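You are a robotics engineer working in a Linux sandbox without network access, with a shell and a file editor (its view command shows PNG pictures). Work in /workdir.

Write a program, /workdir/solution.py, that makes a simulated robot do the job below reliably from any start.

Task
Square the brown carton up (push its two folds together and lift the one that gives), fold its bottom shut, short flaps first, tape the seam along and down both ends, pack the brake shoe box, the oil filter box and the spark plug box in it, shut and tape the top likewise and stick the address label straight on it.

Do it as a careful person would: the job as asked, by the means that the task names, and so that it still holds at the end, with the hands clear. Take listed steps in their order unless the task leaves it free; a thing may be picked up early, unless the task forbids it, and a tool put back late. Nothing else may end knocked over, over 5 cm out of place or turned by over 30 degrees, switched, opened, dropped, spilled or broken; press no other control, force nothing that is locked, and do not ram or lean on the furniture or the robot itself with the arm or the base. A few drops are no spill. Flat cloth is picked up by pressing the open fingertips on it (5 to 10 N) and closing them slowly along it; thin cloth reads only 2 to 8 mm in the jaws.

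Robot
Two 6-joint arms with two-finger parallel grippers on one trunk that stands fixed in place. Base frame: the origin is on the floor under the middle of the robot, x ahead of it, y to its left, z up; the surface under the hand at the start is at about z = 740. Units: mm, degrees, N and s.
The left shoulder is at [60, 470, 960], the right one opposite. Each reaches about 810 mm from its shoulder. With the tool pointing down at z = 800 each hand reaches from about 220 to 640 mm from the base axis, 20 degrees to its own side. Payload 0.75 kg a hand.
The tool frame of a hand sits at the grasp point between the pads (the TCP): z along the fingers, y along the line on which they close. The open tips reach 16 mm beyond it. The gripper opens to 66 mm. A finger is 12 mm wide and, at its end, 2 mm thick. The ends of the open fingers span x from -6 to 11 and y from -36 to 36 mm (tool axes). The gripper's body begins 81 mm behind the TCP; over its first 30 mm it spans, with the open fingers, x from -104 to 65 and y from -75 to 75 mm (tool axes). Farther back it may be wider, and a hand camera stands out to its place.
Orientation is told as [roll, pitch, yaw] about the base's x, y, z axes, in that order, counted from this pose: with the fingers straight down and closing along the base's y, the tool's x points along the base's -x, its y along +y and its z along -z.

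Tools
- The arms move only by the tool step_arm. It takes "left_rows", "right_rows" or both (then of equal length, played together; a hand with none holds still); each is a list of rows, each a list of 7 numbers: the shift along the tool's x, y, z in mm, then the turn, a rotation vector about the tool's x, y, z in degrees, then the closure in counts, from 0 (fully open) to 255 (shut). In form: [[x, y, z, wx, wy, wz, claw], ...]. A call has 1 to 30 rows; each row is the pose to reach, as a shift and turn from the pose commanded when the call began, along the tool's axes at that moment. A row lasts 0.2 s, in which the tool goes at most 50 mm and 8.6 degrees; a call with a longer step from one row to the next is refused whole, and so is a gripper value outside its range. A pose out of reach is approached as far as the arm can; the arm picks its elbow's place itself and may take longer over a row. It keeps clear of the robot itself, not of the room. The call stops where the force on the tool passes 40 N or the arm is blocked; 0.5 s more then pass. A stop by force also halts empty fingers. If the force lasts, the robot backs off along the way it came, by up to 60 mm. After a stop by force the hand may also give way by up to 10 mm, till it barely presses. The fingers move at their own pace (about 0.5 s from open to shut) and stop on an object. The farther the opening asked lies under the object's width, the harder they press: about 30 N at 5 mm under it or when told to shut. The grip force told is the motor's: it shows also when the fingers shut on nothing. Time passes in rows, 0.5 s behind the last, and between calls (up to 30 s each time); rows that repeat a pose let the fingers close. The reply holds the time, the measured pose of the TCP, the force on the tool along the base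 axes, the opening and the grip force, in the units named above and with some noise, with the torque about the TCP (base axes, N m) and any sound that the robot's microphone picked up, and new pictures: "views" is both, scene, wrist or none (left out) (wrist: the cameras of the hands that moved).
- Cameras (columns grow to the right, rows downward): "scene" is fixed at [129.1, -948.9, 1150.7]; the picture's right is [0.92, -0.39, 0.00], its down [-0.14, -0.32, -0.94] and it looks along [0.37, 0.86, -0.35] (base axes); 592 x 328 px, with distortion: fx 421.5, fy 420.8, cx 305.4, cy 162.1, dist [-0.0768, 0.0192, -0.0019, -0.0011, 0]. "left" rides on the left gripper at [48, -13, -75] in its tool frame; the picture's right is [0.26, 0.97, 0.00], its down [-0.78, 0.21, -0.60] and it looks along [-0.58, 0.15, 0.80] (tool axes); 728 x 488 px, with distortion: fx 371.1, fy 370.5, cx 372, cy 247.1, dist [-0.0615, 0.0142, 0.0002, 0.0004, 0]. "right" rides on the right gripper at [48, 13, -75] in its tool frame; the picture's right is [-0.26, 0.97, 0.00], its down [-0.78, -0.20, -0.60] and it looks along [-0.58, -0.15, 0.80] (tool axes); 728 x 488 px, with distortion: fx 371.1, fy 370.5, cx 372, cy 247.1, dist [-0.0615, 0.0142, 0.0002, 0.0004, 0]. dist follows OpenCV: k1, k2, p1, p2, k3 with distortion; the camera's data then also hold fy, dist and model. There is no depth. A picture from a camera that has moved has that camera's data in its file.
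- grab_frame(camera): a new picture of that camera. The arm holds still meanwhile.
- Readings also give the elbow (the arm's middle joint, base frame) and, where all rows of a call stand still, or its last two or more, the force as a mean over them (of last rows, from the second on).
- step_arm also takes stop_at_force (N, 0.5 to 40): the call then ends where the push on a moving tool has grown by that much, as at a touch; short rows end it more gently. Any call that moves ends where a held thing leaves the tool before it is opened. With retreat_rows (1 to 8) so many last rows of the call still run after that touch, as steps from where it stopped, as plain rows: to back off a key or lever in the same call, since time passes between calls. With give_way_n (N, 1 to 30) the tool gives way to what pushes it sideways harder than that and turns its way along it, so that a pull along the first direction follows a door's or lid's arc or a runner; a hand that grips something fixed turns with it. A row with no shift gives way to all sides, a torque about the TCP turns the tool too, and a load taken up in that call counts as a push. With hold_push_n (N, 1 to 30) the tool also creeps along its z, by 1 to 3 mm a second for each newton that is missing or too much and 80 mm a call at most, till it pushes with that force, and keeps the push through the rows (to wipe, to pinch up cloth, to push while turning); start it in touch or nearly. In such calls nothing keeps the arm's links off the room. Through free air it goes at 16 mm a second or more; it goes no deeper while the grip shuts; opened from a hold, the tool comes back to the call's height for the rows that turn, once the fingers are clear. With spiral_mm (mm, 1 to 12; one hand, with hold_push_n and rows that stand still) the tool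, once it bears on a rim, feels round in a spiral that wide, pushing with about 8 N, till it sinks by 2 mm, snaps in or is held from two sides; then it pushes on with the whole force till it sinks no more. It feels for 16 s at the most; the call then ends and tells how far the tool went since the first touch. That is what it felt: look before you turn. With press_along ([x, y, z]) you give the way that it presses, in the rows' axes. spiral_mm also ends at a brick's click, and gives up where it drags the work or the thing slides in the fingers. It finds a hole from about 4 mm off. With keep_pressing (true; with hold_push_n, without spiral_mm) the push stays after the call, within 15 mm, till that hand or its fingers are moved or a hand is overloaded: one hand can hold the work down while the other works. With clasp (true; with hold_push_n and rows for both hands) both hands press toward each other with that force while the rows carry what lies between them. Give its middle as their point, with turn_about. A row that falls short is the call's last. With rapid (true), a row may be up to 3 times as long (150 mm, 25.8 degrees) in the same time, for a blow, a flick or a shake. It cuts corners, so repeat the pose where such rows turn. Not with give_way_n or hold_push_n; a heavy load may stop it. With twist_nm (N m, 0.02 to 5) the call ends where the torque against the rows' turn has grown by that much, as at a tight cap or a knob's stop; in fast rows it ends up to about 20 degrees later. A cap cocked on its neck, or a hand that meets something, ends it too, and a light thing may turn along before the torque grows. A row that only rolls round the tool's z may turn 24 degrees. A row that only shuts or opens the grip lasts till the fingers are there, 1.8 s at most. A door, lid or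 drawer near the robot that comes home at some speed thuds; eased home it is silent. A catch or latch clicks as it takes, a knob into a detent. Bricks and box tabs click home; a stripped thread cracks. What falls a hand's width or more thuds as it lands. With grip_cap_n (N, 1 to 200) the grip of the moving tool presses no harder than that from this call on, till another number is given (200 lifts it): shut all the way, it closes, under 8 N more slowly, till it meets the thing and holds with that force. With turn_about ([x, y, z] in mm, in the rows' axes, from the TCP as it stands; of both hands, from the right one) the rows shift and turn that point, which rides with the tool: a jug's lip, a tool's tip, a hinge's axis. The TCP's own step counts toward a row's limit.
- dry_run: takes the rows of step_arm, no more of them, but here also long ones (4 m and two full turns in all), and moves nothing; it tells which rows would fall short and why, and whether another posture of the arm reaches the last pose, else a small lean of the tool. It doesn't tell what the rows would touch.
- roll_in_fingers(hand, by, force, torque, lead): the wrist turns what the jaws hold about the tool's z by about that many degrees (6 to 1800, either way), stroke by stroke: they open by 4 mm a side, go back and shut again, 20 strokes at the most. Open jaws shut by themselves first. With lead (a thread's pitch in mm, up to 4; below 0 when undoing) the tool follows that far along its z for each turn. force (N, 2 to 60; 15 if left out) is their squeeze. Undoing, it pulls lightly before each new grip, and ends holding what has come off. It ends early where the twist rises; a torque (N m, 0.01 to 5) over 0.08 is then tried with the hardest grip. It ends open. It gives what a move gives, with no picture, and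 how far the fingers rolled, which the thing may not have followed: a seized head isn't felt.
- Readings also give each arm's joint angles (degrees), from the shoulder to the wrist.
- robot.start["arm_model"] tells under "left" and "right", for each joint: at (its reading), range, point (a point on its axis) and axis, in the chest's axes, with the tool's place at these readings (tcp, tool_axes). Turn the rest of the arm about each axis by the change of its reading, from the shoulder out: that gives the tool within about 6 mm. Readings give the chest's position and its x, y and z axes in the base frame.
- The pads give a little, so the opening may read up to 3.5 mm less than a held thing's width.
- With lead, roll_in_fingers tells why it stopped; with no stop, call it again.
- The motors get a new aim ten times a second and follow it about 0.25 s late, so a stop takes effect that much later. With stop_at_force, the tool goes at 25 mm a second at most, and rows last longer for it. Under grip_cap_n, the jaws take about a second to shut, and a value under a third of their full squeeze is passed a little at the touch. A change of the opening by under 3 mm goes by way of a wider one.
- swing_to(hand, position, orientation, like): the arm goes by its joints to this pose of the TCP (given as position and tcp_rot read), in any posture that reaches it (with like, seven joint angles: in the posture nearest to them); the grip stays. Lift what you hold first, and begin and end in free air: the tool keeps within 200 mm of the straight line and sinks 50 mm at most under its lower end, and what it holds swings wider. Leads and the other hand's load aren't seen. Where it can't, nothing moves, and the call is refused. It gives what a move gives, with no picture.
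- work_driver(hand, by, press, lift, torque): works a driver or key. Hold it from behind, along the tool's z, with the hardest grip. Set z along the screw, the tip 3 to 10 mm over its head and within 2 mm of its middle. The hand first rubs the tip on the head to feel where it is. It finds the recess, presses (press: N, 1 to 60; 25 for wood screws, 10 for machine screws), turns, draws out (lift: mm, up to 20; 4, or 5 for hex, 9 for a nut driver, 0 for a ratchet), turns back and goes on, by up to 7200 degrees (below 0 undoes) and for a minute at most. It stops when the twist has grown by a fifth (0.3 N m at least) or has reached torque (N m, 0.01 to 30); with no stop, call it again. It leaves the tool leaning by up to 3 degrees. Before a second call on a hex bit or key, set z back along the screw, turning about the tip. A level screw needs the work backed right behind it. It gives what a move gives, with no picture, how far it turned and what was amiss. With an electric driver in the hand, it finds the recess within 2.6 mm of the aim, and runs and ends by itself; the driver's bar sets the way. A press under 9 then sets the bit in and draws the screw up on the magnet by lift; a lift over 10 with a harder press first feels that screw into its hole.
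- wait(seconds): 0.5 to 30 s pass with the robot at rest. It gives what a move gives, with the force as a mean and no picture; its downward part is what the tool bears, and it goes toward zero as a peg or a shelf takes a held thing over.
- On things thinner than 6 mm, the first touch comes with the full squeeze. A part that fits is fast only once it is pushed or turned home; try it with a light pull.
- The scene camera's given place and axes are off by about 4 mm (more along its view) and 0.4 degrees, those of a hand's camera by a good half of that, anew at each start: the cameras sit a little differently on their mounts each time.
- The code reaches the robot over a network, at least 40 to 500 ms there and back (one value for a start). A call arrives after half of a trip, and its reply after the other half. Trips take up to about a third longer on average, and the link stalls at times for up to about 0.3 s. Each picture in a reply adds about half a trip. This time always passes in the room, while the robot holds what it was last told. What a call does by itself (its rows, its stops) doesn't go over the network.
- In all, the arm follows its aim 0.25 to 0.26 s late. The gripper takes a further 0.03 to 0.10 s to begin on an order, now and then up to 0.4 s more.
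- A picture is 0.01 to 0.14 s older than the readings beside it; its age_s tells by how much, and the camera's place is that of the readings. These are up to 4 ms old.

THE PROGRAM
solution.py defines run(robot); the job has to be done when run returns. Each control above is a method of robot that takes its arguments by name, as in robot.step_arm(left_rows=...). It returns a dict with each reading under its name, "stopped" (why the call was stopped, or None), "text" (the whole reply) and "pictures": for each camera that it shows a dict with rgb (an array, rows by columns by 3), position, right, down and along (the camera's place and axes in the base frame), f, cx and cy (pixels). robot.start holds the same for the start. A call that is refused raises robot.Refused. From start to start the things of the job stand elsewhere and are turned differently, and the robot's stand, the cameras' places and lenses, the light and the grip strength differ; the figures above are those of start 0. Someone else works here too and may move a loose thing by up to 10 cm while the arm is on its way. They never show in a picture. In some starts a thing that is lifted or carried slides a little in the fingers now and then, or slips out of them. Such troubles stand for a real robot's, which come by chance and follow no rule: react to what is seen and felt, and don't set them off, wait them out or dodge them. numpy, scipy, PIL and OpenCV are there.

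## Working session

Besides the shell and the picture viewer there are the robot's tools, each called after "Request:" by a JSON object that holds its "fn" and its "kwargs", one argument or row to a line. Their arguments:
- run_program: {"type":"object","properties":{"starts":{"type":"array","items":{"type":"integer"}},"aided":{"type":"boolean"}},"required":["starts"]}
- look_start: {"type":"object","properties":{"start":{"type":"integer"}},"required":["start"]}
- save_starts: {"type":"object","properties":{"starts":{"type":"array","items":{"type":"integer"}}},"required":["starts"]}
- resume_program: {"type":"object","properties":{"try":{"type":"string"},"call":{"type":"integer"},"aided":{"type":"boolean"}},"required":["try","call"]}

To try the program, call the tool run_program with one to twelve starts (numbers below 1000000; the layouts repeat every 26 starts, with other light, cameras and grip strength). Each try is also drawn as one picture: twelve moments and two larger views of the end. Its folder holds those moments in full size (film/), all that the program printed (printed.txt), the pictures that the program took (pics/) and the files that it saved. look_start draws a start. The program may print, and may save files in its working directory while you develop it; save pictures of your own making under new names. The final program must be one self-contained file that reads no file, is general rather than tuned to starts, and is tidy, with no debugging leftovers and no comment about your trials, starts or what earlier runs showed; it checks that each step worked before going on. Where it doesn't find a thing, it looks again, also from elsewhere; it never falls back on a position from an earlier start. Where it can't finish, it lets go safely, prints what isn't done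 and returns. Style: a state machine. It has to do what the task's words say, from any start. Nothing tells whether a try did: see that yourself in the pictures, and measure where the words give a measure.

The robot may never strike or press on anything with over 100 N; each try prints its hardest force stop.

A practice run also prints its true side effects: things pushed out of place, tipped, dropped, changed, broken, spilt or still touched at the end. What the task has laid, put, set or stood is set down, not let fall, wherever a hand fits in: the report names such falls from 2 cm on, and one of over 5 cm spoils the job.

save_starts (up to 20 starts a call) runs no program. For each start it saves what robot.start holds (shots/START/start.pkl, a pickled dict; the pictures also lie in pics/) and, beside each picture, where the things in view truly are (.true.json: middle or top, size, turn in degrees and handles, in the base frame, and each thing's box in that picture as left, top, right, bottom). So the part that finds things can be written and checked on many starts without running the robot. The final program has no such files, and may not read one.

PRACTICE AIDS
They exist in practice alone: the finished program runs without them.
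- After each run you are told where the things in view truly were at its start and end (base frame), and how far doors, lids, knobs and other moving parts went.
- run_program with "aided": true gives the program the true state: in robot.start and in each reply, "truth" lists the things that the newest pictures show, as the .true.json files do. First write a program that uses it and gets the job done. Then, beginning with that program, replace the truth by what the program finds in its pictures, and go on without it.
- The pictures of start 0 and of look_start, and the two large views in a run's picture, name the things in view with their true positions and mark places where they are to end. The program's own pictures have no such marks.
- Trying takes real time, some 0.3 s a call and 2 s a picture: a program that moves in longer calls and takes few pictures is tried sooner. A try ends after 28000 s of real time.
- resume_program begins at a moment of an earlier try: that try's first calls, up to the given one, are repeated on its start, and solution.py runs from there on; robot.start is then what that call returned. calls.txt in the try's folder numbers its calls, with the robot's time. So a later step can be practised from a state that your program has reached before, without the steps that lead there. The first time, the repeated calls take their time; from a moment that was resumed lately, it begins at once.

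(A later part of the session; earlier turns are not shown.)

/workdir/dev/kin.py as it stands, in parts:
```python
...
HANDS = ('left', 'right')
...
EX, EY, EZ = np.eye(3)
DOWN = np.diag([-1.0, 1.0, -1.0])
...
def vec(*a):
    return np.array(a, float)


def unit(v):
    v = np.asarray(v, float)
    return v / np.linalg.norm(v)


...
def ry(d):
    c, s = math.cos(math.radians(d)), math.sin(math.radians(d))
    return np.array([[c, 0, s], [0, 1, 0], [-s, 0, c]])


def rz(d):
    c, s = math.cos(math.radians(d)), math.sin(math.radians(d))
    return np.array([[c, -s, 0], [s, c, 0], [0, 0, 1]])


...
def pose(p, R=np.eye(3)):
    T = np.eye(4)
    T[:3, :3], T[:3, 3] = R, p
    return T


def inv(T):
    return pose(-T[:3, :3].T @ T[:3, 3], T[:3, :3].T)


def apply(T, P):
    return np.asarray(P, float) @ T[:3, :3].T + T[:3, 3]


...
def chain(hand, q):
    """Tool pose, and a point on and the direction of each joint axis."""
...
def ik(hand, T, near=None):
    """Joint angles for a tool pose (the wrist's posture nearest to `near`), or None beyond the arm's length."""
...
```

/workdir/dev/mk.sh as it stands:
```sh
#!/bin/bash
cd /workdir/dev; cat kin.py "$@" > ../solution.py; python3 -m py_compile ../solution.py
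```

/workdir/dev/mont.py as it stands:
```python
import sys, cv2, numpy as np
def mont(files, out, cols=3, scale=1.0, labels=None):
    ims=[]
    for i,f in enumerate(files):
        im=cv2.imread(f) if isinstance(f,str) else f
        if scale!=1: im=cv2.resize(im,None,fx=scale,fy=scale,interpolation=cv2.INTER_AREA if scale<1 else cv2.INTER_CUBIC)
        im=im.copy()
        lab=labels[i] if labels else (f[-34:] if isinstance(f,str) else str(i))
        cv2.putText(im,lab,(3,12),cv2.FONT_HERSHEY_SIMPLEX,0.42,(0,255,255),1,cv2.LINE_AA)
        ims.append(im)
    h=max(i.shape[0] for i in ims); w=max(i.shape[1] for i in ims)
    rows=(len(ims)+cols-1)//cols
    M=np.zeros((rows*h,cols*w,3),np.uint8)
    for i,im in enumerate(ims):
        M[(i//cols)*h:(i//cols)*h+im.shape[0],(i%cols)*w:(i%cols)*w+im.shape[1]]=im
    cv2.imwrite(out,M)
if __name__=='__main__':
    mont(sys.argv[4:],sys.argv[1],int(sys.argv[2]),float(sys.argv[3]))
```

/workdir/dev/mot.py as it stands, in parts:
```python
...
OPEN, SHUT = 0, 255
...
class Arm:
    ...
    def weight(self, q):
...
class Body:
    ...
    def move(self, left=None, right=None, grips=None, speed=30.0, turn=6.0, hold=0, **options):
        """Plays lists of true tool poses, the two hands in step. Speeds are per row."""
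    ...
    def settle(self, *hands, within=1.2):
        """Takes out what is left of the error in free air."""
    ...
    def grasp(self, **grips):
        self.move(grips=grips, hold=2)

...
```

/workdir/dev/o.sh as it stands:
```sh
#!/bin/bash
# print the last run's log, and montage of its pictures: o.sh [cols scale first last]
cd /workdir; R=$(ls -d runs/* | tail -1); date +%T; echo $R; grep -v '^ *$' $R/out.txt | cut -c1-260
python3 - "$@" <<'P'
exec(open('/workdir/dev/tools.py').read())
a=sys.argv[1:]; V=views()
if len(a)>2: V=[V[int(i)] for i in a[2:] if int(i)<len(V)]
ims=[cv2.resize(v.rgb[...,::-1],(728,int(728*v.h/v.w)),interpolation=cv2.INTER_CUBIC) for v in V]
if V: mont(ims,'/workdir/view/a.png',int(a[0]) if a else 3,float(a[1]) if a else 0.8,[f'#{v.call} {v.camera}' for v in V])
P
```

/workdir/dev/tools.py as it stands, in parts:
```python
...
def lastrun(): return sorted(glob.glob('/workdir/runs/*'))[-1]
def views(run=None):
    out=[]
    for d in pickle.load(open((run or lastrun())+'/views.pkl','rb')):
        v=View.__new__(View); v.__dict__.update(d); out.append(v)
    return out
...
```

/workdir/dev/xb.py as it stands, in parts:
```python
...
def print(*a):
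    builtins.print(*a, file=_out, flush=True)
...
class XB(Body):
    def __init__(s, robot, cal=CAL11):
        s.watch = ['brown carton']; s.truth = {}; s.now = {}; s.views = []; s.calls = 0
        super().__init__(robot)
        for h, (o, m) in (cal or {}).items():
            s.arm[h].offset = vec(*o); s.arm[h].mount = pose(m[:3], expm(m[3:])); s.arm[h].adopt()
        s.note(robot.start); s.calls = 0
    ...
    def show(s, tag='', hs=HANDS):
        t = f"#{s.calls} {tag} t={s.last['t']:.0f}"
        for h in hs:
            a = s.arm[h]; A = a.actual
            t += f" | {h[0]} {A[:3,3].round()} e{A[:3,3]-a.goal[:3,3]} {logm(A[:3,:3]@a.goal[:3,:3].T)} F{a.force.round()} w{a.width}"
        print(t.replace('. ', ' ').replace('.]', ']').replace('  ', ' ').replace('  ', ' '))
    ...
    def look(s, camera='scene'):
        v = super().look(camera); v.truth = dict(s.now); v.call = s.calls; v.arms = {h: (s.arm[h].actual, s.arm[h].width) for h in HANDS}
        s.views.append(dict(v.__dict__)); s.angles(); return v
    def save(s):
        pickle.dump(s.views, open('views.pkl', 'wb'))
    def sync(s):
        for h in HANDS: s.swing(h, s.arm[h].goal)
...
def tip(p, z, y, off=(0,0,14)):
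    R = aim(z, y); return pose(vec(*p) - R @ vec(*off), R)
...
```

```bash
cd /workdir; dev/o.sh 3 0.7 3 4 5 6 7 8
```

```text
05:44:54
runs/012_start11
     lW=2 carton[440, -25, 742] y-90 t0
#6 touch t=10 | l [430 105 756] e[-0 1.2 9.7] [ 0.2 0.2 -0.2] F[-14 15 18] w66.0 | r [ 430 -307 754] e[-0.3 -0.4 6.5] [ 0.5 0.3 -0 ] F[-13 -5 20] w66.0
{'left': np.float64(0.00505520948809135), 'right': np.float64(-2.929027173819918)}
#9 var 22 22 t=14 | l [430 99 758] e[ 0 -0.8 0.1] [-0.1 -0.1 -0.2] F[-1 0 2] w66.0 | r [ 430 -301 755] e[ 0.5 -0.6 -0.4] [ 0 -0.3 0 ] F[-5 -2 3] w66.0
#10 s8 t=16 | l [433 93 758] e[ 3.5 9.4 -0.3] [0.9 0 0.2] F[-9 12 6] w66.0 | r [ 432 -295 755] e[ 1.9 -11.3 -0.9] [-0.7 -0.2 -1 ] F[-10 -12 11] w66.0
     lW=2 carton[442, -27, 742] y-91 t0
#12 s16 t=17 | l [437 93 757] e[ 6.7 17.1 -0.5] [1.6 0.2 0.2] F[-12 19 9] w66.0 | r [ 433 -296 754] e[ 2.5 -19.5 -1.2] [-1 0.1 -1.4] F[-11 -16 12] w66.0
     lW=2 carton[444, -27, 742] y-91 t0
#14 s24 t=19 | l [439 93 757] e[ 9.1 24.8 -0.7] [2.2 0.3 0.1] F[-14 24 13] w64.9 | r [ 435 -295 754] e[ 5 -27.4 -1.2] [-1.3 0.1 -1.7] F[-15 -22 17] w66.0
     lW=2 carton[447, -27, 742] y-91 t0
     lW=2 rW=2 carton[447, -27, 742] y-91 t0
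#18 up8 t=22 | l [440 93 757] e[ 9.5 24.7 -0.5] [2.1 0.3 0.1] F[-14 23 13] w64.8 | r [ 438 -295 757] e[ 7.8 -27.6 -6.5] [-1.4 -0.4 -1.4] F[ 6 -14 -6] w66.0
     lW=2 rW=2 carton[448, -27, 743] y-91 t0
#20 up20 t=24 | l [440 93 757] e[ 9.7 24.5 -0.5] [2.1 0.3 0.2] F[-12 22 14] w64.9 | r [ 438 -296 769] e[ 7.6 -28.8 -6.3] [-1.6 -0.1 -1.8] F[ 4 -15 -6] w66.0
     lW=2 rW=2 carton[448, -27, 746] y-91 t2
#22 up40 t=26 | l [441 92 758] e[10.5 24.4 -0.3] [2 0.3 0.3] F[-13 22 14] w66.0 | r [ 440 -294 792] e[ 10.4 -31.4 -3.9] [-1.7 -0.5 -2.1] F[ 0 -17 -4] w66.0
     lW=2 rW=2 carton[449, -27, 753] y-91 t6
     lW=2 rW=2 carton[443, -25, 742] y-91 t0
#31 var 25 32 t=37 | l [435 101 758] e[0.2 0.2 0.6] [-0.1 -0.2 0.7] F[ 6 -4 -4] w66.0 | r [ 429 -302 757] e[ 1.1 -0.1 -0.9] [-0.2 -0.2 -0.1] F[ 4 0 -5] w66.0
#32 s8 t=38 | l [441 97 758] e[ 5.8 12.4 0.4] [ 0.5 -0.2 0.7] F[-9 15 11] w66.0 | r [ 433 -295 756] e[ 4.3 -8.8 -1.7] [-0.3 0 -1.2] F[-7 -7 6] w66.0
     lW=2 rW=2 carton[446, -24, 742] y-92 t0
#34 s16 t=40 | l [443 97 757] e[ 8.4 20 -0.2] [1.1 0.4 0.8] F[-16 24 18] w66.0 | r [ 436 -296 756] e[ 7.2 -17.6 -1.9] [-0.5 -0.3 -1.8] F[ -7 -12 9] w66.0
     lW=2 rW=2 carton[447, -25, 742] y-93 t0
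STOPPED stopped in row 2 (left hand): the force on the tool passed its limit at 40 N (the readings are from after the stop); the commanded pose is now the measured one
#36 s24 t=42 | l [445 97 758] e[0 0 0] [0 0 0] F[0 0 2] w65.6 | r [ 440 -297 756] e[0 0 0] [0 0 0] F[ 3 -2 1] w66.0
     lW=2 rW=2 carton[448, -25, 742] y-93 t0
     lW=2 rW=2 carton[448, -25, 743] y-93 t0
#40 up8 t=45 | l [450 103 758] e[4.5 6.4 0.2] [ 0.2 -0.2 -0 ] F[2 4 4] w66.0 | r [ 439 -289 771] e[ 10.4 -18.8 5.1] [-0.6 -1.3 -1.4] F[ 4 -10 -5] w66.0
     lW=3 rW=3 carton[455, -18, 746] y-92 t2
#42 up20 t=47 | l [450 103 758] e[4.6 6.6 0.2] [ 0.2 -0.2 -0 ] F[1 3 3] w66.0 | r [ 439 -287 782] e[ 9.8 -18.8 4 ] [-0.5 -1.1 -1.2] F[ 5 -9 -5] w66.0
     lW=3 rW=3 carton[455, -18, 749] y-92 t3
#44 up40 t=50 | l [450 104 758] e[4.9 7 0 ] [ 0.2 -0.2 0.1] F[1 4 3] w66.0 | r [ 438 -285 801] e[ 9.3 -20.6 2.9] [-0.8 -1.1 -1.4] F[ -1 -11 -4] w66.0
     lW=3 rW=3 carton[455, -17, 754] y-92 t6
     lW=2 rW=2 carton[456, -18, 742] y-90 t0
#53 var 8 8 t=61 | l [445 104 756] e[-0.7 0.4 -0.2] [ 0.2 -0.1 -0.4] F[-8 5 3] w66.0 | r [ 447 -290 755] e[ 0.7 -0.2 -0.2] [ 0.1 -0.4 0.7] F[-4 -3 2] w66.0
#54 s8 t=62 | l [452 100 756] e[ 6.2 12.5 -0.5] [ 1.4 -0.1 -0 ] F[-10 15 7] w66.0 | r [ 448 -283 755] e[ 2 -9.4 -0.1] [-0.7 -0.1 0.1] F[-8 -8 4] w66.0
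     lW=2 rW=2 carton[461, -17, 742] y-91 t0
#56 s16 t=64 | l [456 99 756] e[10.4 19.7 -0.4] [ 2.1 -0.2 0 ] F[-10 20 9] w66.0 | r [ 450 -284 755] e[ 4.3 -18.2 -0 ] [-1.1 0 -0.2] F[ -8 -13 5] w66.0
     lW=2 rW=2 carton[464, -18, 742] y-91 t0
#58 s24 t=66 | l [460 99 756] e[14.4 27.3 -0.6] [ 2.7 -0.1 0.2] F[-11 23 10] w66.0 | r [ 452 -284 755] e[ 5.8 -26.8 -0.1] [-1.5 0.1 -0.7] F[-11 -18 8] w66.0
     lW=2 rW=2 carton[468, -18, 742] y-91 t0
#62 up8 t=68 | l [462 99 756] e[15.9 27.6 -0.8] [ 2.6 -0.2 0.6] F[-8 20 9] w66.0 | r [ 453 -284 758] e[ 6.7 -26.9 -4.9] [-1.8 0.5 -0.8] F[ -1 -13 -5] w66.0
     lW=2 rW=2 carton[469, -18, 743] y-91 t0
#64 up20 t=70 | l [462 99 756] e[15.9 27.6 -0.8] [ 2.7 -0.1 0.6] F[-9 19 10] w66.0 | r [ 454 -284 771] e[ 7.9 -27.7 -3.8] [-1.7 0.1 -1.1] F[ 2 -12 -5] w66.0
     lW=2 rW=2 carton[469, -18, 746] y-91 t2
#66 up40 t=72 | l [462 99 756] e[15.9 27.6 -0.9] [ 2.7 -0.1 0.6] F[-8 20 9] w66.0 | r [ 454 -282 790] e[ 8.3 -29.8 -4.4] [-1.8 0.4 -0.8] F[ 0 -15 -4] w66.0
     lW=2 rW=2 carton[469, -18, 752] y-91 t5
     lW=2 rW=2 carton[462, -16, 742] y-91 t0
```

View /workdir/view/a.png

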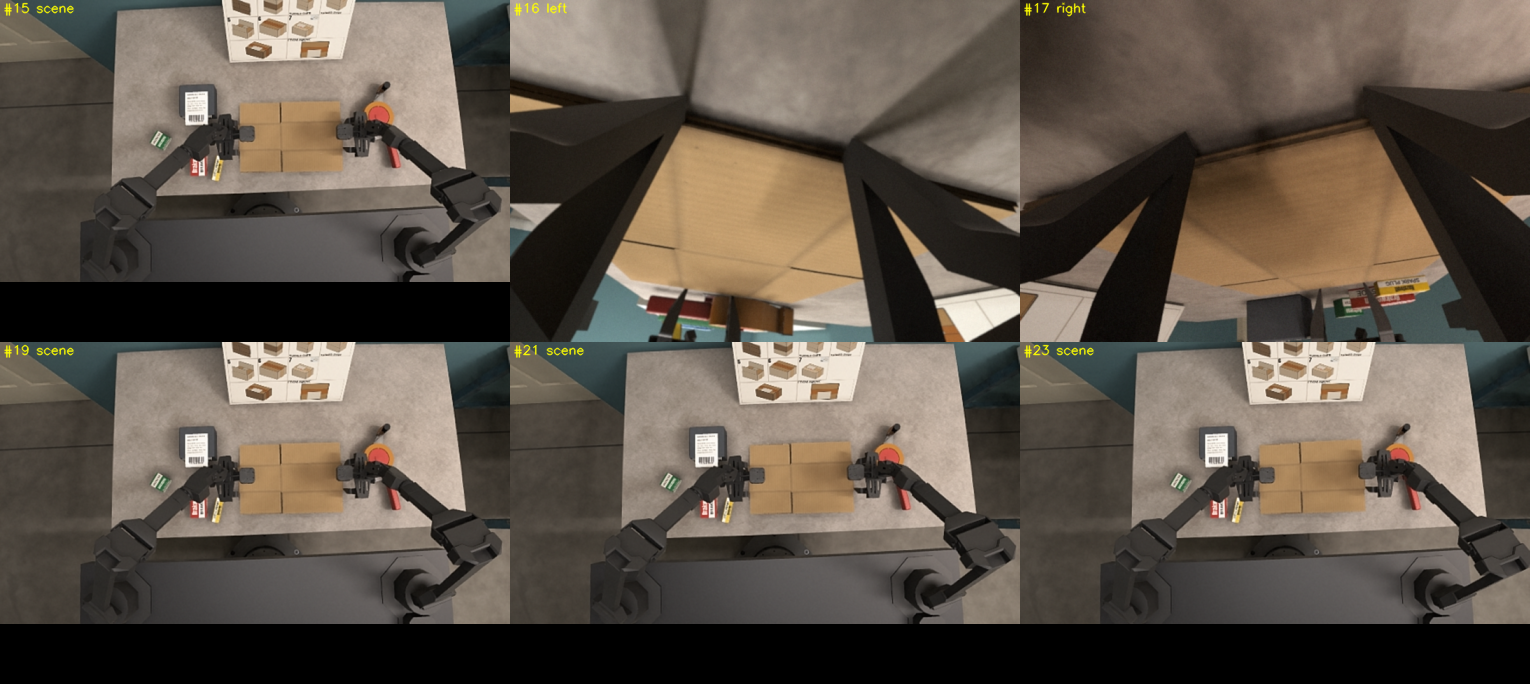

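```bash
cd /workdir; python3 - <<'P'
exec(open('/workdir/dev/tools.py').read())
V=views()
print([(i,v.call,v.camera) for i,v in enumerate(V) if v.camera!='scene'])
ims=[]
for v in V:
    if v.camera!='scene':
        im=v.rgb[90:290,200:560,::-1]; im=(255*(im/255.)**0.55).astype(np.uint8)
        ims.append(cv2.resize(im,None,fx=2,fy=2,interpolation=cv2.INTER_CUBIC))
mont(ims[:4],'/workdir/view/a.png',2,1.0)
P
```

```text
[(4, 16, 'left'), (5, 17, 'right'), (13, 38, 'left'), (14, 39, 'right'), (22, 60, 'left'), (23, 61, 'right')]
```

View /workdir/view/a.png

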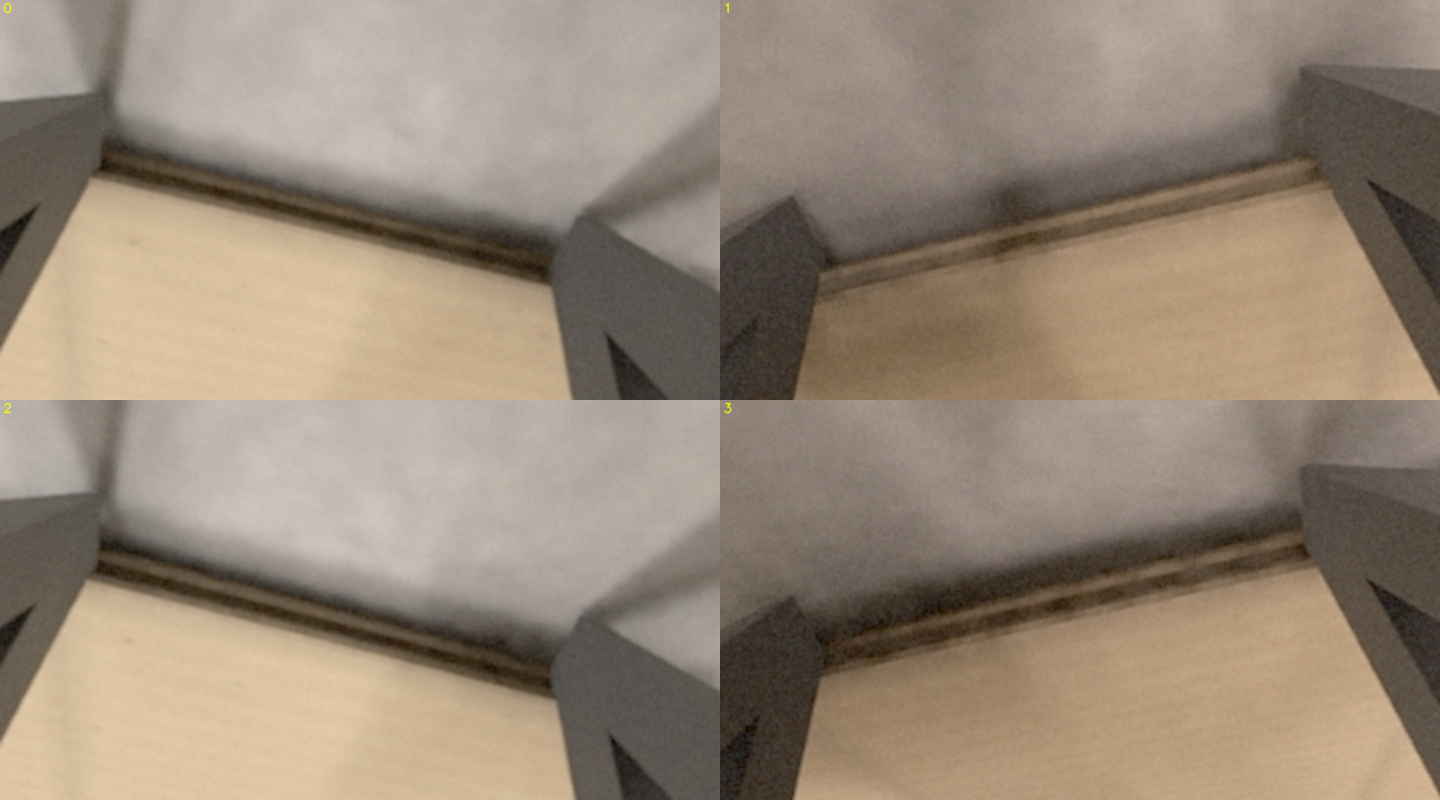

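```bash
cd /workdir/dev; python3 - <<'P'
s=open('xb.py').read()
s=s.replace("s.views = []; s.calls = 0","s.views = []; s.calls = 0; s.log = []")
s=s.replace("""        t = f"#{s.calls} {tag} t={s.last['t']:.0f}"
""","""        t = f"#{s.calls} {tag} t={s.last['t']:.0f}"
        for h in HANDS:
            a = s.arm[h]; s.log.append((h, ik(h, a.sent, a.q_read), a.q_read, a.force, np.array(s.last[h + '_wrist_torque']), a.weight(a.q_read)))
""")
s=s.replace("pickle.dump(s.views, open('views.pkl', 'wb'))","pickle.dump(s.views, open('views.pkl', 'wb')); pickle.dump(s.log, open('log.pkl', 'wb'))")
open('xb.py','w').write(s)
P
cat > e_sq2.py <<'E'
def exp(b):
    b.sync()
    b.watch = []
    def frame():
        b.look(); t = b.truth['brown carton']
        return pose([t['centre'][0], t['centre'][1], 740], rz(t['yaw']))
    C = frame()
    dz = dict(left=0, right=-2.9)
    def L(t, x, z, y=0): return C @ tip([x, y, z + dz['left']], ry(-t) @ -EZ, EY, (-1.5, 0, 15))
    def Rr(t, x, z, y=0): return C @ tip([x, y, z + dz['right']], ry(t) @ -EZ, -EY, (-1.5, 0, 15))
    b.move(left=L(10, -125, 90), right=Rr(20, 275, 90))
    for tl, zl, tr, zr in ((25, 4.5, 32, 8.7), (25, 4.5, 32, 10.7), (25, 4.5, 32, 6.7), (28, 6, 32, 8.7), (28, 6, 32, 10.7), (23, 3.5, 32, 8.7)):
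        b.move(left=L(tl, -122, 12), right=Rr(tr, 272, 16), speed=10)
        b.move(left=L(tl, -118, zl), right=Rr(tr, 268, zr), speed=4); b.settle(*HANDS, within=0.6); b.show(f'var {tl} {zl} {tr} {zr}')
        s = 16
        b.move(left=L(tl, -110 + s, zl, -6), right=Rr(tr, 260 - s, zr, -4), speed=4); b.show(f's{s}')
        for up in (20, 45):
            b.move(right=Rr(tr, 260 - s - up * up / 300, zr + up, -4), speed=4); b.show(f'up{up}'); b.look()
        if b.now['left wall']['now'] > 8:
            for th in (30, 45, 60, 75, 90):
                f = vec(110, 0, 3) + ry(-th) @ vec(150, 0, 0)
                b.move(left=L(tl, -110 + s * (1 - th / 100), zl, -3), right=Rr(tr + th * .4, f[0] - s * (1 - th / 100), f[2]), speed=6); b.show(f'th{th}'); b.look()
            b.move(right=pose([0,-90,0]) @ b.right.goal, speed=8); b.look(); b.robot.wait(seconds=10); b.look()
            break
        b.move(right=Rr(tr, 260 - s, zr), speed=10)
        b.move(left=L(tl, -122, zl), right=Rr(tr, 272, zr), speed=10)
        C = frame()
E
./mk.sh vis.py mot.py xb.py e_sq2.py
```

```text
(no output)
```

Request:
{"fn": "run_program", "kwargs": {
  "starts": [11],
  "aided": true
}}

```text
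start 11: the program ran to its end; ended at 47 s after 28 calls; force stops 0; side effects: carton left is still touched; picture: runs/013_start11/film.png
truly, at the start (base frame, mm): brown carton middle [440.0, -25.0, 742.0], turned -90.0 degrees; brake shoe box middle [375.0, 225.0, 757.0], turned 0.0 degrees; brown carton inside top [395.0, -25.0, 818.0], turned -90.0 degrees; oil filter box middle [446.0, 360.0, 760.0], turned 148.0 degrees; spark plug box middle [341.0, 160.0, 752.0], turned 167.0 degrees; address label middle [545.0, 220.0, 815.0], turned -90.0 degrees; brown carton front bottom flap middle [351.0, -25.0, 742.0], turned to 0.0 degrees (shut 90.0, open 0.0); brown carton back bottom flap middle [351.0, -175.0, 751.0], turned to 0.0 degrees (shut 90.0, open 0.0); brown carton left bottom flap middle [355.0, 10.0, 748.0], turned to 0.0 degrees (shut 90.0, open 0.0); brown carton back wall middle [440.0, -175.0, 751.0], turned to 178.0 degrees (shut 90.0, open 0.0); brown carton left wall middle [440.0, 10.0, 748.0], turned to 2.0 degrees (shut 90.0, open 0.0); label feeder middle [571.0, 220.0, 777.0], turned -90.0 degrees; brown carton front top flap middle [529.0, -25.0, 742.0], turned to 0.0 degrees (shut 90.0, open 0.0); brown carton left top flap middle [525.0, 10.0, 748.0], turned to 0.0 degrees (shut 90.0, open 0.0); brown carton back top flap middle [529.0, -175.0, 751.0], turned to 0.0 degrees (shut 90.0, open 0.0); red tape gun middle [464.0, -426.0, 769.0], turned 10.0 degrees
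truly, at the end (base frame, mm): brown carton middle [438.0, -31.0, 742.0], turned -90.0 degrees; brake shoe box middle [375.0, 225.0, 757.0], turned 0.0 degrees; brown carton inside top [394.0, -31.0, 818.0], turned -90.0 degrees; oil filter box middle [446.0, 360.0, 760.0], turned 148.0 degrees; spark plug box middle [341.0, 160.0, 752.0], turned 167.0 degrees; address label middle [545.0, 220.0, 815.0], turned -90.0 degrees; brown carton left wall middle [439.0, 13.0, 780.0], turned to 27.7 degrees (shut 90.0, open 0.0); brown carton back wall middle [437.0, -164.0, 815.0], turned to 152.3 degrees (shut 90.0, open 0.0); brown carton left bottom flap middle [354.0, 14.0, 780.0], turned to 0.0 degrees (shut 90.0, open 0.0); brown carton left top flap middle [523.0, 13.0, 780.0], turned to 0.0 degrees (shut 90.0, open 0.0); brown carton back bottom flap middle [349.0, -163.0, 815.0], turned to 0.0 degrees (shut 90.0, open 0.0); brown carton back top flap middle [526.0, -164.0, 815.0], turned to 0.0 degrees (shut 90.0, open 0.0); brown carton front bottom flap middle [349.0, -30.0, 742.0], turned to 0.2 degrees (shut 90.0, open 0.0); brown carton front top flap middle [527.0, -32.0, 742.0], turned to 0.2 degrees (shut 90.0, open 0.0); label feeder middle [571.0, 220.0, 777.0], turned -90.0 degrees; red tape gun middle [464.0, -426.0, 769.0], turned 10.0 degrees
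truly, parts that move: brown carton front bottom flap turns from 90 (shut) to 0 (open) degrees: 0 at the start, 0 to 0.2 on the way, 0.2 at the end; brown carton back bottom flap turns from 90 (shut) to 0 (open) degrees: 0 at the start, 0 to 0 on the way, 0 at the end; brown carton left bottom flap turns from 90 (shut) to 0 (open) degrees: 0 at the start, 0 to 0 on the way, 0 at the end; brown carton back wall turns from 90 (shut) to 0 (open) degrees: 178 at the start, 105.2 to 178 on the way, 152.3 at the end; brown carton left wall turns from 90 (shut) to 0 (open) degrees: 2 at the start, 2 to 74.8 on the way, 27.7 at the end; brown carton front top flap turns from 90 (shut) to 0 (open) degrees: 0 at the start, 0 to 0.2 on the way, 0.2 at the end; brown carton left top flap turns from 90 (shut) to 0 (open) degrees: 0 at the start, 0 to 0 on the way, 0 at the end; brown carton back top flap turns from 90 (shut) to 0 (open) degrees: 0 at the start, 0 to 0 on the way, 0 at the end
```

```bash
cd /workdir; dev/o.sh 3 0.7 3 4 5 6 7 8
```

```text
05:48:55
runs/013_start11
     lW=2
#9 var 25 4.5 32 8.7 t=13 | l [440 99 758] e[ 0.4 -1.4 0.9] [-0.3 -0.6 -0.3] F[ 7 -5 -2] w66.0 | r [ 439 -303 757] e[-1.4 -0.9 -0.5] [-0.4 0.2 0.5] F[-6 -0 2] w66.0
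#10 s16 t=15 | l [444 94 757] e[ 9.7 17.6 -0 ] [0.6 0.3 0.9] F[-12 20 14] w66.0 | r [ 443 -298 756] e[ 6.6 -19.7 -1.3] [-1 -0.5 -1.1] F[ -5 -11 5] w66.0
#11 up20 t=17 | l [444 94 757] e[ 9.7 17.5 -0 ] [0.7 0.2 0.8] F[-10 20 14] w66.0 | r [ 443 -297 774] e[ 7 -20.6 -3.7] [-1.1 -0.8 -1.2] F[ 6 -10 -6] w66.0
#13 up45 t=20 | l [444 94 757] e[ 9.8 17.3 -0 ] [0.7 0.2 0.7] F[-10 19 14] w66.0 | r [ 443 -294 799] e[ 6.9 -22.9 -3.5] [-1.4 -0.7 -1.3] F[ -2 -10 -5] w66.0
     lW=9
#15 th30 t=22 | l [444 94 758] e[ 6.7 12.3 0.2] [0.7 0.1 0.4] F[-1 8 2] w66.0 | r [ 447 -282 824] e[ 6.9 -16.7 -0.3] [-0.9 -1 -1.2] F[ 0 -8 6] w66.0
     lW=30
#17 th45 t=24 | l [444 94 758] e[ 6.8 10.4 0.5] [-0.1 -0.2 0.6] F[6 1 0] w66.0 | r [ 448 -259 856] e[ 7.8 -14.1 1.4] [-0.5 -1 -0.9] F[-1 -8 -1] w66.0
     lW=46
#19 th60 t=27 | l [444 94 758] e[6.8 7.8 0.8] [-0.2 -0.4 0.5] F[ 5 0 -1] w66.0 | r [ 446 -224 883] e[ 6.3 -7.3 5.5] [-0 -0.8 -0.6] F[-3 -4 1] w66.0
     lW=64
#21 th75 t=29 | l [445 96 758] e[7.6 7.4 0.4] [-0.6 -0.3 1.2] F[ 6 1 -2] w66.0 | r [ 447 -200 892] e[ 7.1 -15.7 0.9] [-0.3 -0.3 -1.3] F[ -9 -13 8] w66.0
     lW=74
#23 th90 t=32 | l [459 114 758] e[22.4 22.5 0.9] [-0.3 -0.6 2.8] F[ 5 10 0] w66.0 | r [ 462 -183 891] e[ 21.6 -34.7 -3 ] [-0.9 -0.5 -3.5] F[ -9 -22 8] w66.0
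     lW=75
     lW=28
```

```bash
cd /workdir
cat dev/e_gun2.py; cat runs/009*/out.txt | cut -c1-200 | tail -22; python3 - <<'P'
exec(open('/workdir/dev/tools.py').read())
np.set_printoptions(precision=3)
L=pickle.load(open(lastrun()+'/log.pkl','rb'))
SAG = vec(0, 0.154, 0.11, 0.6, 0.4, 0)
for j in range(6):
  A=[];y=[]
  for h,qc,qr,F,M,w in L:
    T,P,Ax=chain(h,qr)
    tau=np.array([a@(np.cross(T[:3,3]-p,F)/1000+M) for p,a in zip(P,Ax)])
    A.append([tau[j],w[j],1]); y.append(qr[j]-qc[j])
  A=np.array(A);y=np.array(y); c=np.linalg.lstsq(A,y,rcond=None)[0]
  print(j,c,np.std(A@c-y),np.std(y))
P
```

```text
ROLLER = vec(142, -50, 29)
def gunpose(at, axis, phi, n=EZ):
    """roller centre at `at`, gun z = axis, surface normal n (outward); phi = angle of -n in the gun's frame"""
    x = -unit(n); z = unit(axis)
    return pose(at, np.column_stack([x, np.cross(z, x), z]) @ rz(-phi)) @ pose(-ROLLER)
def exp(b):
    b.sync()
    G = pose([464,-426,740], rz(10)); 
    hold = pose([-42,-19.5,24], DOWN)
    T = G @ hold
    b.move(right=pose([0,0,110]) @ T, left=pose([380,150,900], from_rpy([0,0,-45])), grips=dict(right=60))
    b.move(right=T, speed=15); b.settle('right'); b.show('at')
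    b.grasp(right=SHUT); b.show('shut'); print(b.last['right_grasp_force'])
    b.look('right')
    b.move(right=pose([0,0,100]) @ T, speed=10); b.show('lift'); print(b.robot.wait(seconds=1)['text'])
    b.look('right'); b.look()
    b.right.load = (0.3, apply(inv(hold), [20, 0, 29]))
    b.move(right=pose([0,0,250]) @ T)
    ax = rz(15) @ -EX
    T1 = gunpose([490,-230,830], ax, -15) @ hold
    print(ik('right', T1), b.right.q)
    b.swing('right', T1, ik('right', T1, vec(30,0,100,0,-30,90))); b.settle('right'); b.show('up')
    b.look('right'); b.look()
    b.move(left=pose([375,60,775], aim([0.3,-0.6,-1],[1,0.3,0])))
    b.move(left=pose([375,60,758], aim([0.3,-0.6,-1],[1,0.3,0])), speed=5); b.show('left down'); b.look('left')
    for z in (770, 765, 762, 759):
        b.move(right=gunpose([490,-230,z], ax, -15) @ hold, speed=10); b.show(f'z{z}', ['right'])
    b.look('left'); b.look()
    d = rz(15) @ EY
    for s in (30, 60, 100):
        b.move(right=gunpose(vec(490,-230,759) + s*d, ax, -15) @ hold, speed=6); b.show(f's{s}', ['right'])
        b.look('left'); b.look()
        like=[float(a) for a in np.insert(qc * SIGN[hand], 2, 0)]))
        ^^^^^^^^^^^^^^^^^^^^^^^^^^^^^^^^^^^^^^^^^^^^^^^^^^^^^^^^^^
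           ~~~~~~~~~~~~^^
Refused: it found no way there; nothing moved

During handling of the above exception, another exception occurred:

Traceback (most recent call last):
  File "solution.py", line 430, in run
    try: exp(b)
         ~~~^^^
  File "solution.py", line 444, in exp
    b.swing('left', T, ik('left', T))
    ~~~~~~~^^^^^^^^^^^^^^^^^^^^^^^^^^
  File "solution.py", line 347, in swing
    raise Trouble(f'the {hand} arm cannot swing: {why}')
<run_path>.Trouble: the left arm cannot swing: it found no way there; nothing moved

0 [ 0.781  0.    -0.302] 0.4577287693074581 2.451912607040316
1 [ 0.435  0.35  -1.491] 0.3538004298170864 0.7409885753354571
2 [0.19  0.026 0.414] 0.22429390301180605 0.4439405168457804
3 [0.594 1.295 0.066] 0.34023435921188727 0.9684274072510718
4 [0.262 1.461 0.152] 0.26102435836779536 0.5880076453763236
5 [ 2.008  0.    -0.019] 0.40905068310039167 0.5857491780945895
```

View /workdir/runs/009_start11/film.png

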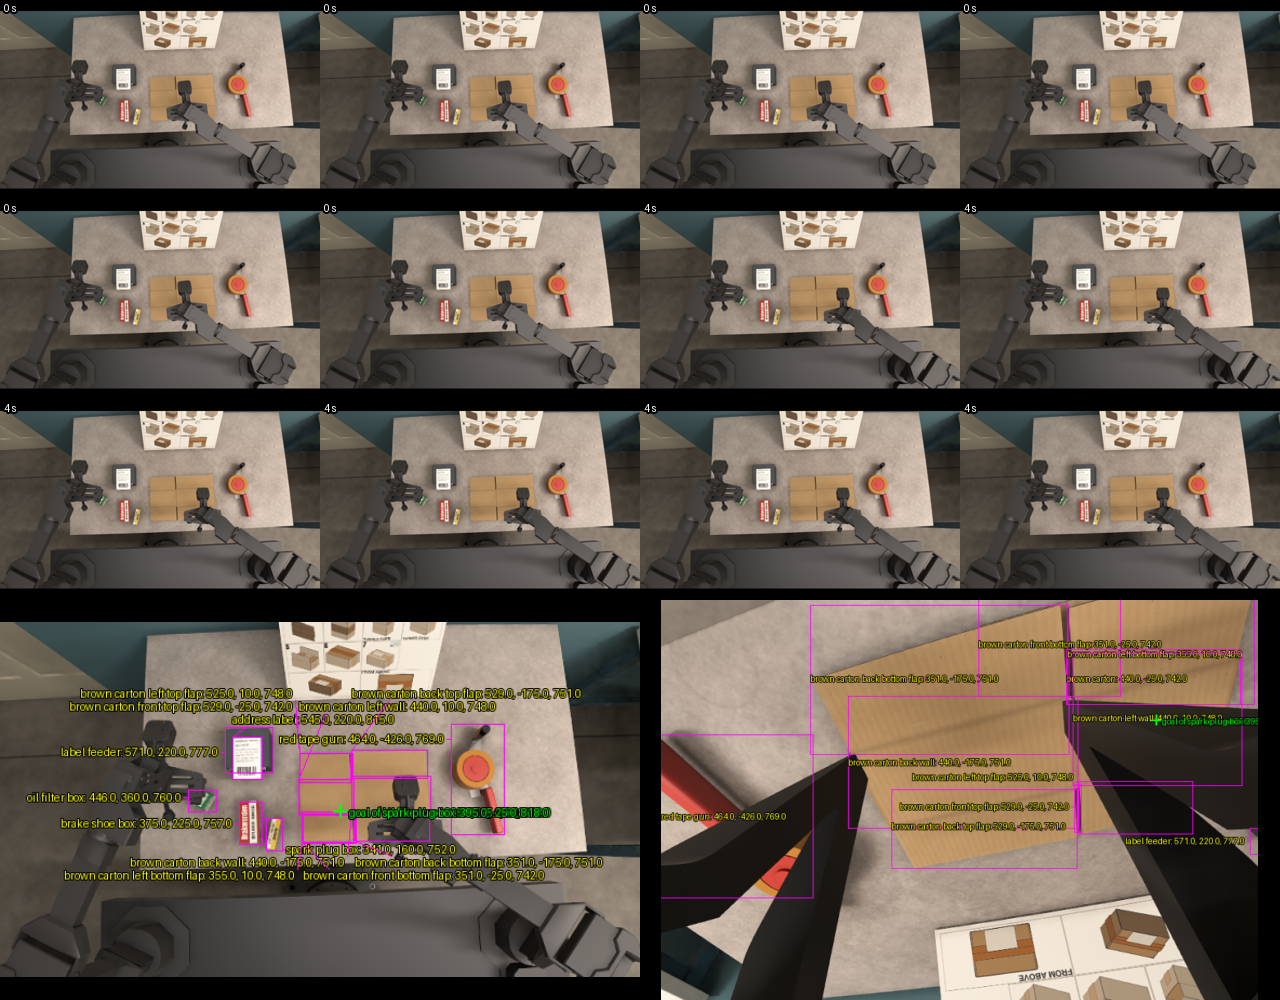

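```bash
cd /workdir/dev; cat > xg.py <<'E'

ROLLER = vec(142, -50, 29)
def gunpose(at, d, lean, n=EZ):
    """roller centre at `at`, travel direction d, handle leaning forward by lean"""
    x = -unit(n); y = -unit(d)
    return pose(at, np.column_stack([x, y, np.cross(x, y)]) @ rz(lean)) @ pose(-ROLLER)
def gunhold(b, g=-105):
    """tool pose in gun frame, from truth"""
    b.look(); t = b.now['red tape gun']
    c = apply(inv(b.right.actual), t['centre'])
    beta = math.degrees(math.atan2(c[2], -c[0]))
    print('gun centre in tool', c, 'beta', beta, t.get('handles'), t['tilt'], 'handle in tool', apply(inv(b.right.actual), t['handles'][0]))
    return pose([g, -19.5, 29], ry(-beta) @ DOWN)
def pickgun(b, G, g=-105, tilt=28):
    T = G @ pose([g, -19.5, 29], DOWN)
    b.move(right=pose([0,0,110]) @ T, grips=dict(right=60))
    b.move(right=T, speed=15); b.settle('right')
    b.grasp(right=SHUT); b.show('shut', ['right']); print(b.last['right_grasp_force'])
    b.right.load = (0.25, vec(0, 0, 0))
    b.move(right=G @ pose([g + 60, -19.5, 250], ry(-tilt * .7) @ DOWN), speed=15)
    b.right.load = (0.46, vec(0, 0, 130))
    b.move(right=G @ pose([g + 80, -19.5, 330], ry(-tilt) @ DOWN), speed=15); b.show('lifted', ['right'])
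    return gunhold(b, g)
E
cat > e_tape.py <<'E'
def exp(b):
    b.sync(); b.watch = ['brown carton']
    hold = pickgun(b, pose([464,-426,740], rz(10)))
    b.look('right')
    d = -EY
    def at(y, z, lean=0): return gunpose([450, y, z], d, lean) @ hold
    b.move(right=at(-100, 800, 10)); b.settle('right'); hold = gunhold(b)
    b.move(right=at(-100, 790, 10)); b.settle('right')
    Lp = lambda z: tip([335, -70, z], [0.55, -0.35, -0.8], [0.35, 0.55, 0], (8.5, 0, 15))
    b.move(left=Lp(800)); b.move(left=Lp(747), speed=10); b.show('left down'); b.look('left'); b.look('right')
    for z in (766, 762, 758):
        b.move(right=at(-100, z, 10), speed=6); b.show(f'z{z}', ['right'])
    b.look('left')
    for y in (-120, -160, -220):
        b.move(right=at(y, 759, 10), speed=6); b.show(f'y{y}', ['right']); b.look('left')
    gunhold(b)
    for lean in (-10, -30, -45):
        b.move(right=at(-220, 762, lean), speed=10, turn=3); b.show(f'lean{lean}', ['right']); b.look('left')
    b.move(right=at(-240, 800, -45), speed=6); b.show('off', ['right']); b.look('left')
    b.move(right=at(-260, 840, 0), speed=10); b.show('off', ['right']); b.look('left'); gunhold(b)
    print([k for k in b.truth])
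E
./mk.sh vis.py mot.py xb.py xg.py e_tape.py
```

```text
(no output)
```

Request:
{"fn": "run_program", "kwargs": {
  "starts": [11],
  "aided": true
}}

```text
start 11: the program ran to its end; ended at 49 s after 35 calls; force stops 0; side effects: carton left bottom is still touched; pk gun is still touched; picture: runs/014_start11/film.png
truly, at the start (base frame, mm): brown carton middle [440.0, -25.0, 742.0], turned -90.0 degrees; brake shoe box middle [375.0, 225.0, 757.0], turned 0.0 degrees; brown carton inside top [395.0, -25.0, 818.0], turned -90.0 degrees; oil filter box middle [446.0, 360.0, 760.0], turned 148.0 degrees; spark plug box middle [341.0, 160.0, 752.0], turned 167.0 degrees; address label middle [545.0, 220.0, 815.0], turned -90.0 degrees; brown carton front bottom flap middle [351.0, -25.0, 742.0], turned to 0.0 degrees (shut 90.0, open 0.0); brown carton back bottom flap middle [351.0, -175.0, 751.0], turned to 0.0 degrees (shut 90.0, open 0.0); brown carton left bottom flap middle [355.0, 10.0, 748.0], turned to 0.0 degrees (shut 90.0, open 0.0); brown carton back wall middle [440.0, -175.0, 751.0], turned to 178.0 degrees (shut 90.0, open 0.0); brown carton left wall middle [440.0, 10.0, 748.0], turned to 2.0 degrees (shut 90.0, open 0.0); label feeder middle [571.0, 220.0, 777.0], turned -90.0 degrees; brown carton front top flap middle [529.0, -25.0, 742.0], turned to 0.0 degrees (shut 90.0, open 0.0); brown carton left top flap middle [525.0, 10.0, 748.0], turned to 0.0 degrees (shut 90.0, open 0.0); brown carton back top flap middle [529.0, -175.0, 751.0], turned to 0.0 degrees (shut 90.0, open 0.0); red tape gun middle [464.0, -426.0, 769.0], turned 10.0 degrees
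truly, at the end (base frame, mm): brown carton middle [441.0, -26.0, 746.0], turned -90.0 degrees; brake shoe box middle [375.0, 225.0, 757.0], turned 0.0 degrees; brown carton inside top [396.0, -29.0, 822.0], turned -90.0 degrees; oil filter box middle [446.0, 360.0, 760.0], turned 148.0 degrees; spark plug box middle [341.0, 160.0, 752.0], turned 167.0 degrees; address label middle [545.0, 220.0, 815.0], turned -90.0 degrees; brown carton front bottom flap middle [352.0, -26.0, 745.0], turned to -0.1 degrees (shut 90.0, open 0.0); brown carton left bottom flap middle [356.0, 9.0, 753.0], turned to 0.5 degrees (shut 90.0, open 0.0); brown carton back bottom flap middle [352.0, -176.0, 749.0], turned to 0.1 degrees (shut 90.0, open 0.0); brown carton right bottom flap middle [356.0, -211.0, 742.0], turned to 0.1 degrees (shut 90.0, open 0.0); brown carton left wall middle [441.0, 9.0, 753.0], turned to 2.0 degrees (shut 90.0, open 0.0); red tape gun middle [455.0, -161.0, 887.0], turned -89.0 degrees; brown carton back wall middle [441.0, -176.0, 749.0], turned to 178.0 degrees (shut 90.0, open 0.0); brown carton front top flap middle [529.0, -26.0, 746.0], turned to 0.0 degrees (shut 90.0, open 0.0); brown carton left top flap middle [525.0, 9.0, 753.0], turned to 0.0 degrees (shut 90.0, open 0.0); brown carton back top flap middle [529.0, -176.0, 749.0], turned to 0.0 degrees (shut 90.0, open 0.0)
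truly, parts that move: brown carton front bottom flap turns from 90 (shut) to 0 (open) degrees: 0 at the start, -0.1 to 0 on the way, -0.1 at the end; brown carton back bottom flap turns from 90 (shut) to 0 (open) degrees: 0 at the start, 0 to 0.1 on the way, 0.1 at the end; brown carton left bottom flap turns from 90 (shut) to 0 (open) degrees: 0 at the start, 0 to 0.5 on the way, 0.5 at the end; brown carton back wall turns from 90 (shut) to 0 (open) degrees: 178 at the start, 178 to 178 on the way, 178 at the end; brown carton left wall turns from 90 (shut) to 0 (open) degrees: 2 at the start, 2 to 2 on the way, 2 at the end; brown carton front top flap turns from 90 (shut) to 0 (open) degrees: 0 at the start, 0 to 0 on the way, 0 at the end; brown carton left top flap turns from 90 (shut) to 0 (open) degrees: 0 at the start, 0 to 0 on the way, 0 at the end; brown carton back top flap turns from 90 (shut) to 0 (open) degrees: 0 at the start, 0 to 0 on the way, 0 at the end
```

```bash
cd /workdir; dev/o.sh 4 0.6
```

```text
05:54:16
runs/014_start11
#7 shut t=11 | r [ 364 -464 768] e[-0.3 -0.5 -0.6] [0 0.1 0.1] F[-5 -1 1] w21.8
33.3
#9 lifted t=17 | r [ 443 -449 1068] e[ 0.3 0.4 -2 ] [0.2 0.3 0.2] F[ 1 1 -8] w21.8
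     lW=2 carton[440, -25, 742] y-90 t0
gun centre in tool [  5.8  20.  121.3] beta 92.71887601952218 [[452.0, -444.0, 1042.0]] 63 handle in tool [ 3.5  3.4 27.5]
gun centre in tool [  3.5  15.5 120.7] beta 91.68307749472052 [[450.0, -109.0, 1021.0]] 89 handle in tool [ 0.2 -0.9 27.7]
#20 left down t=33 | l [330 -71 768] e[-2.7 -2.7 4.3] [-0.1 -0.2 -0.4] F[-4 9 7] w66.0 | r [ 450 -111 1042] e[-0.4 1.6 3.9] [ 1 -0 0.3] F[ 5 5 -5] w21.8
     lW=2 carton[440, -26, 742] y-90 t0
#23 z766 t=35 | r [ 449 -112 1029] e[-1.4 1.1 14.1] [ 1.6 -0.8 0.2] F[10 9 8] w21.8
#24 z762 t=36 | r [ 449 -111 1028] e[-0.7 2 17.8] [ 1.9 -1.2 0.3] F[9 7 8] w21.8
#25 z758 t=37 | r [ 449 -111 1028] e[-0.5 2.3 21.7] [ 2.3 -1.6 0.2] F[ 7 5 10] w21.8
#27 y-120 t=39 | r [ 449 -127 1028] e[-1 5.4 20.6] [ 3 -1.6 0.2] F[8 7 9] w21.8
#29 y-160 t=42 | r [ 449 -166 1029] e[-1 7.2 21 ] [ 2.9 -2 0.1] F[ 5 6 10] w21.8
#31 y-220 t=45 | r [ 450 -226 1028] e[ 0.1 6.9 20.9] [ 2.9 -2.2 -0 ] F[ 6 4 11] w21.8
     lW=2 carton[440, -26, 743] y-90 t1
gun centre in tool [  5.2  17.1 122.2] beta 92.41696617519382 [[449.0, -220.0, 1000.0]] 88 handle in tool [ 3.1 -0.5 28.9]
#34 lean-10 t=48 | r [ 454 -150 1007] e[ 4.1 -2.5 6.6] [ 0.5 -1.1 -0.1] F[-9 -9 -0] w22.1
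     lW=2 carton[441, -26, 746] y-90 t2
Traceback (most recent call last):
  File "solution.py", line 435, in run
    try: exp(b)
         ~~~^^^
  File "solution.py", line 491, in exp
    b.move(right=at(-220, 762, lean), speed=10, turn=3); b.show(f'lean{lean}', ['right']); b.look('left')
    ~~~~~~^^^^^^^^^^^^^^^^^^^^^^^^^^^^^^^^^^^^^^^^^^^^^
  File "solution.py", line 294, in move
    raise Trouble(f'the {h} arm does not reach {np.round(T[:3, 3])} {np.round(to_rpy(T[:3, :3]))} {q}')
<run_path>.Trouble: the right arm does not reach [ 450. -113.  982.] [-19.  -2.   1.] None
```

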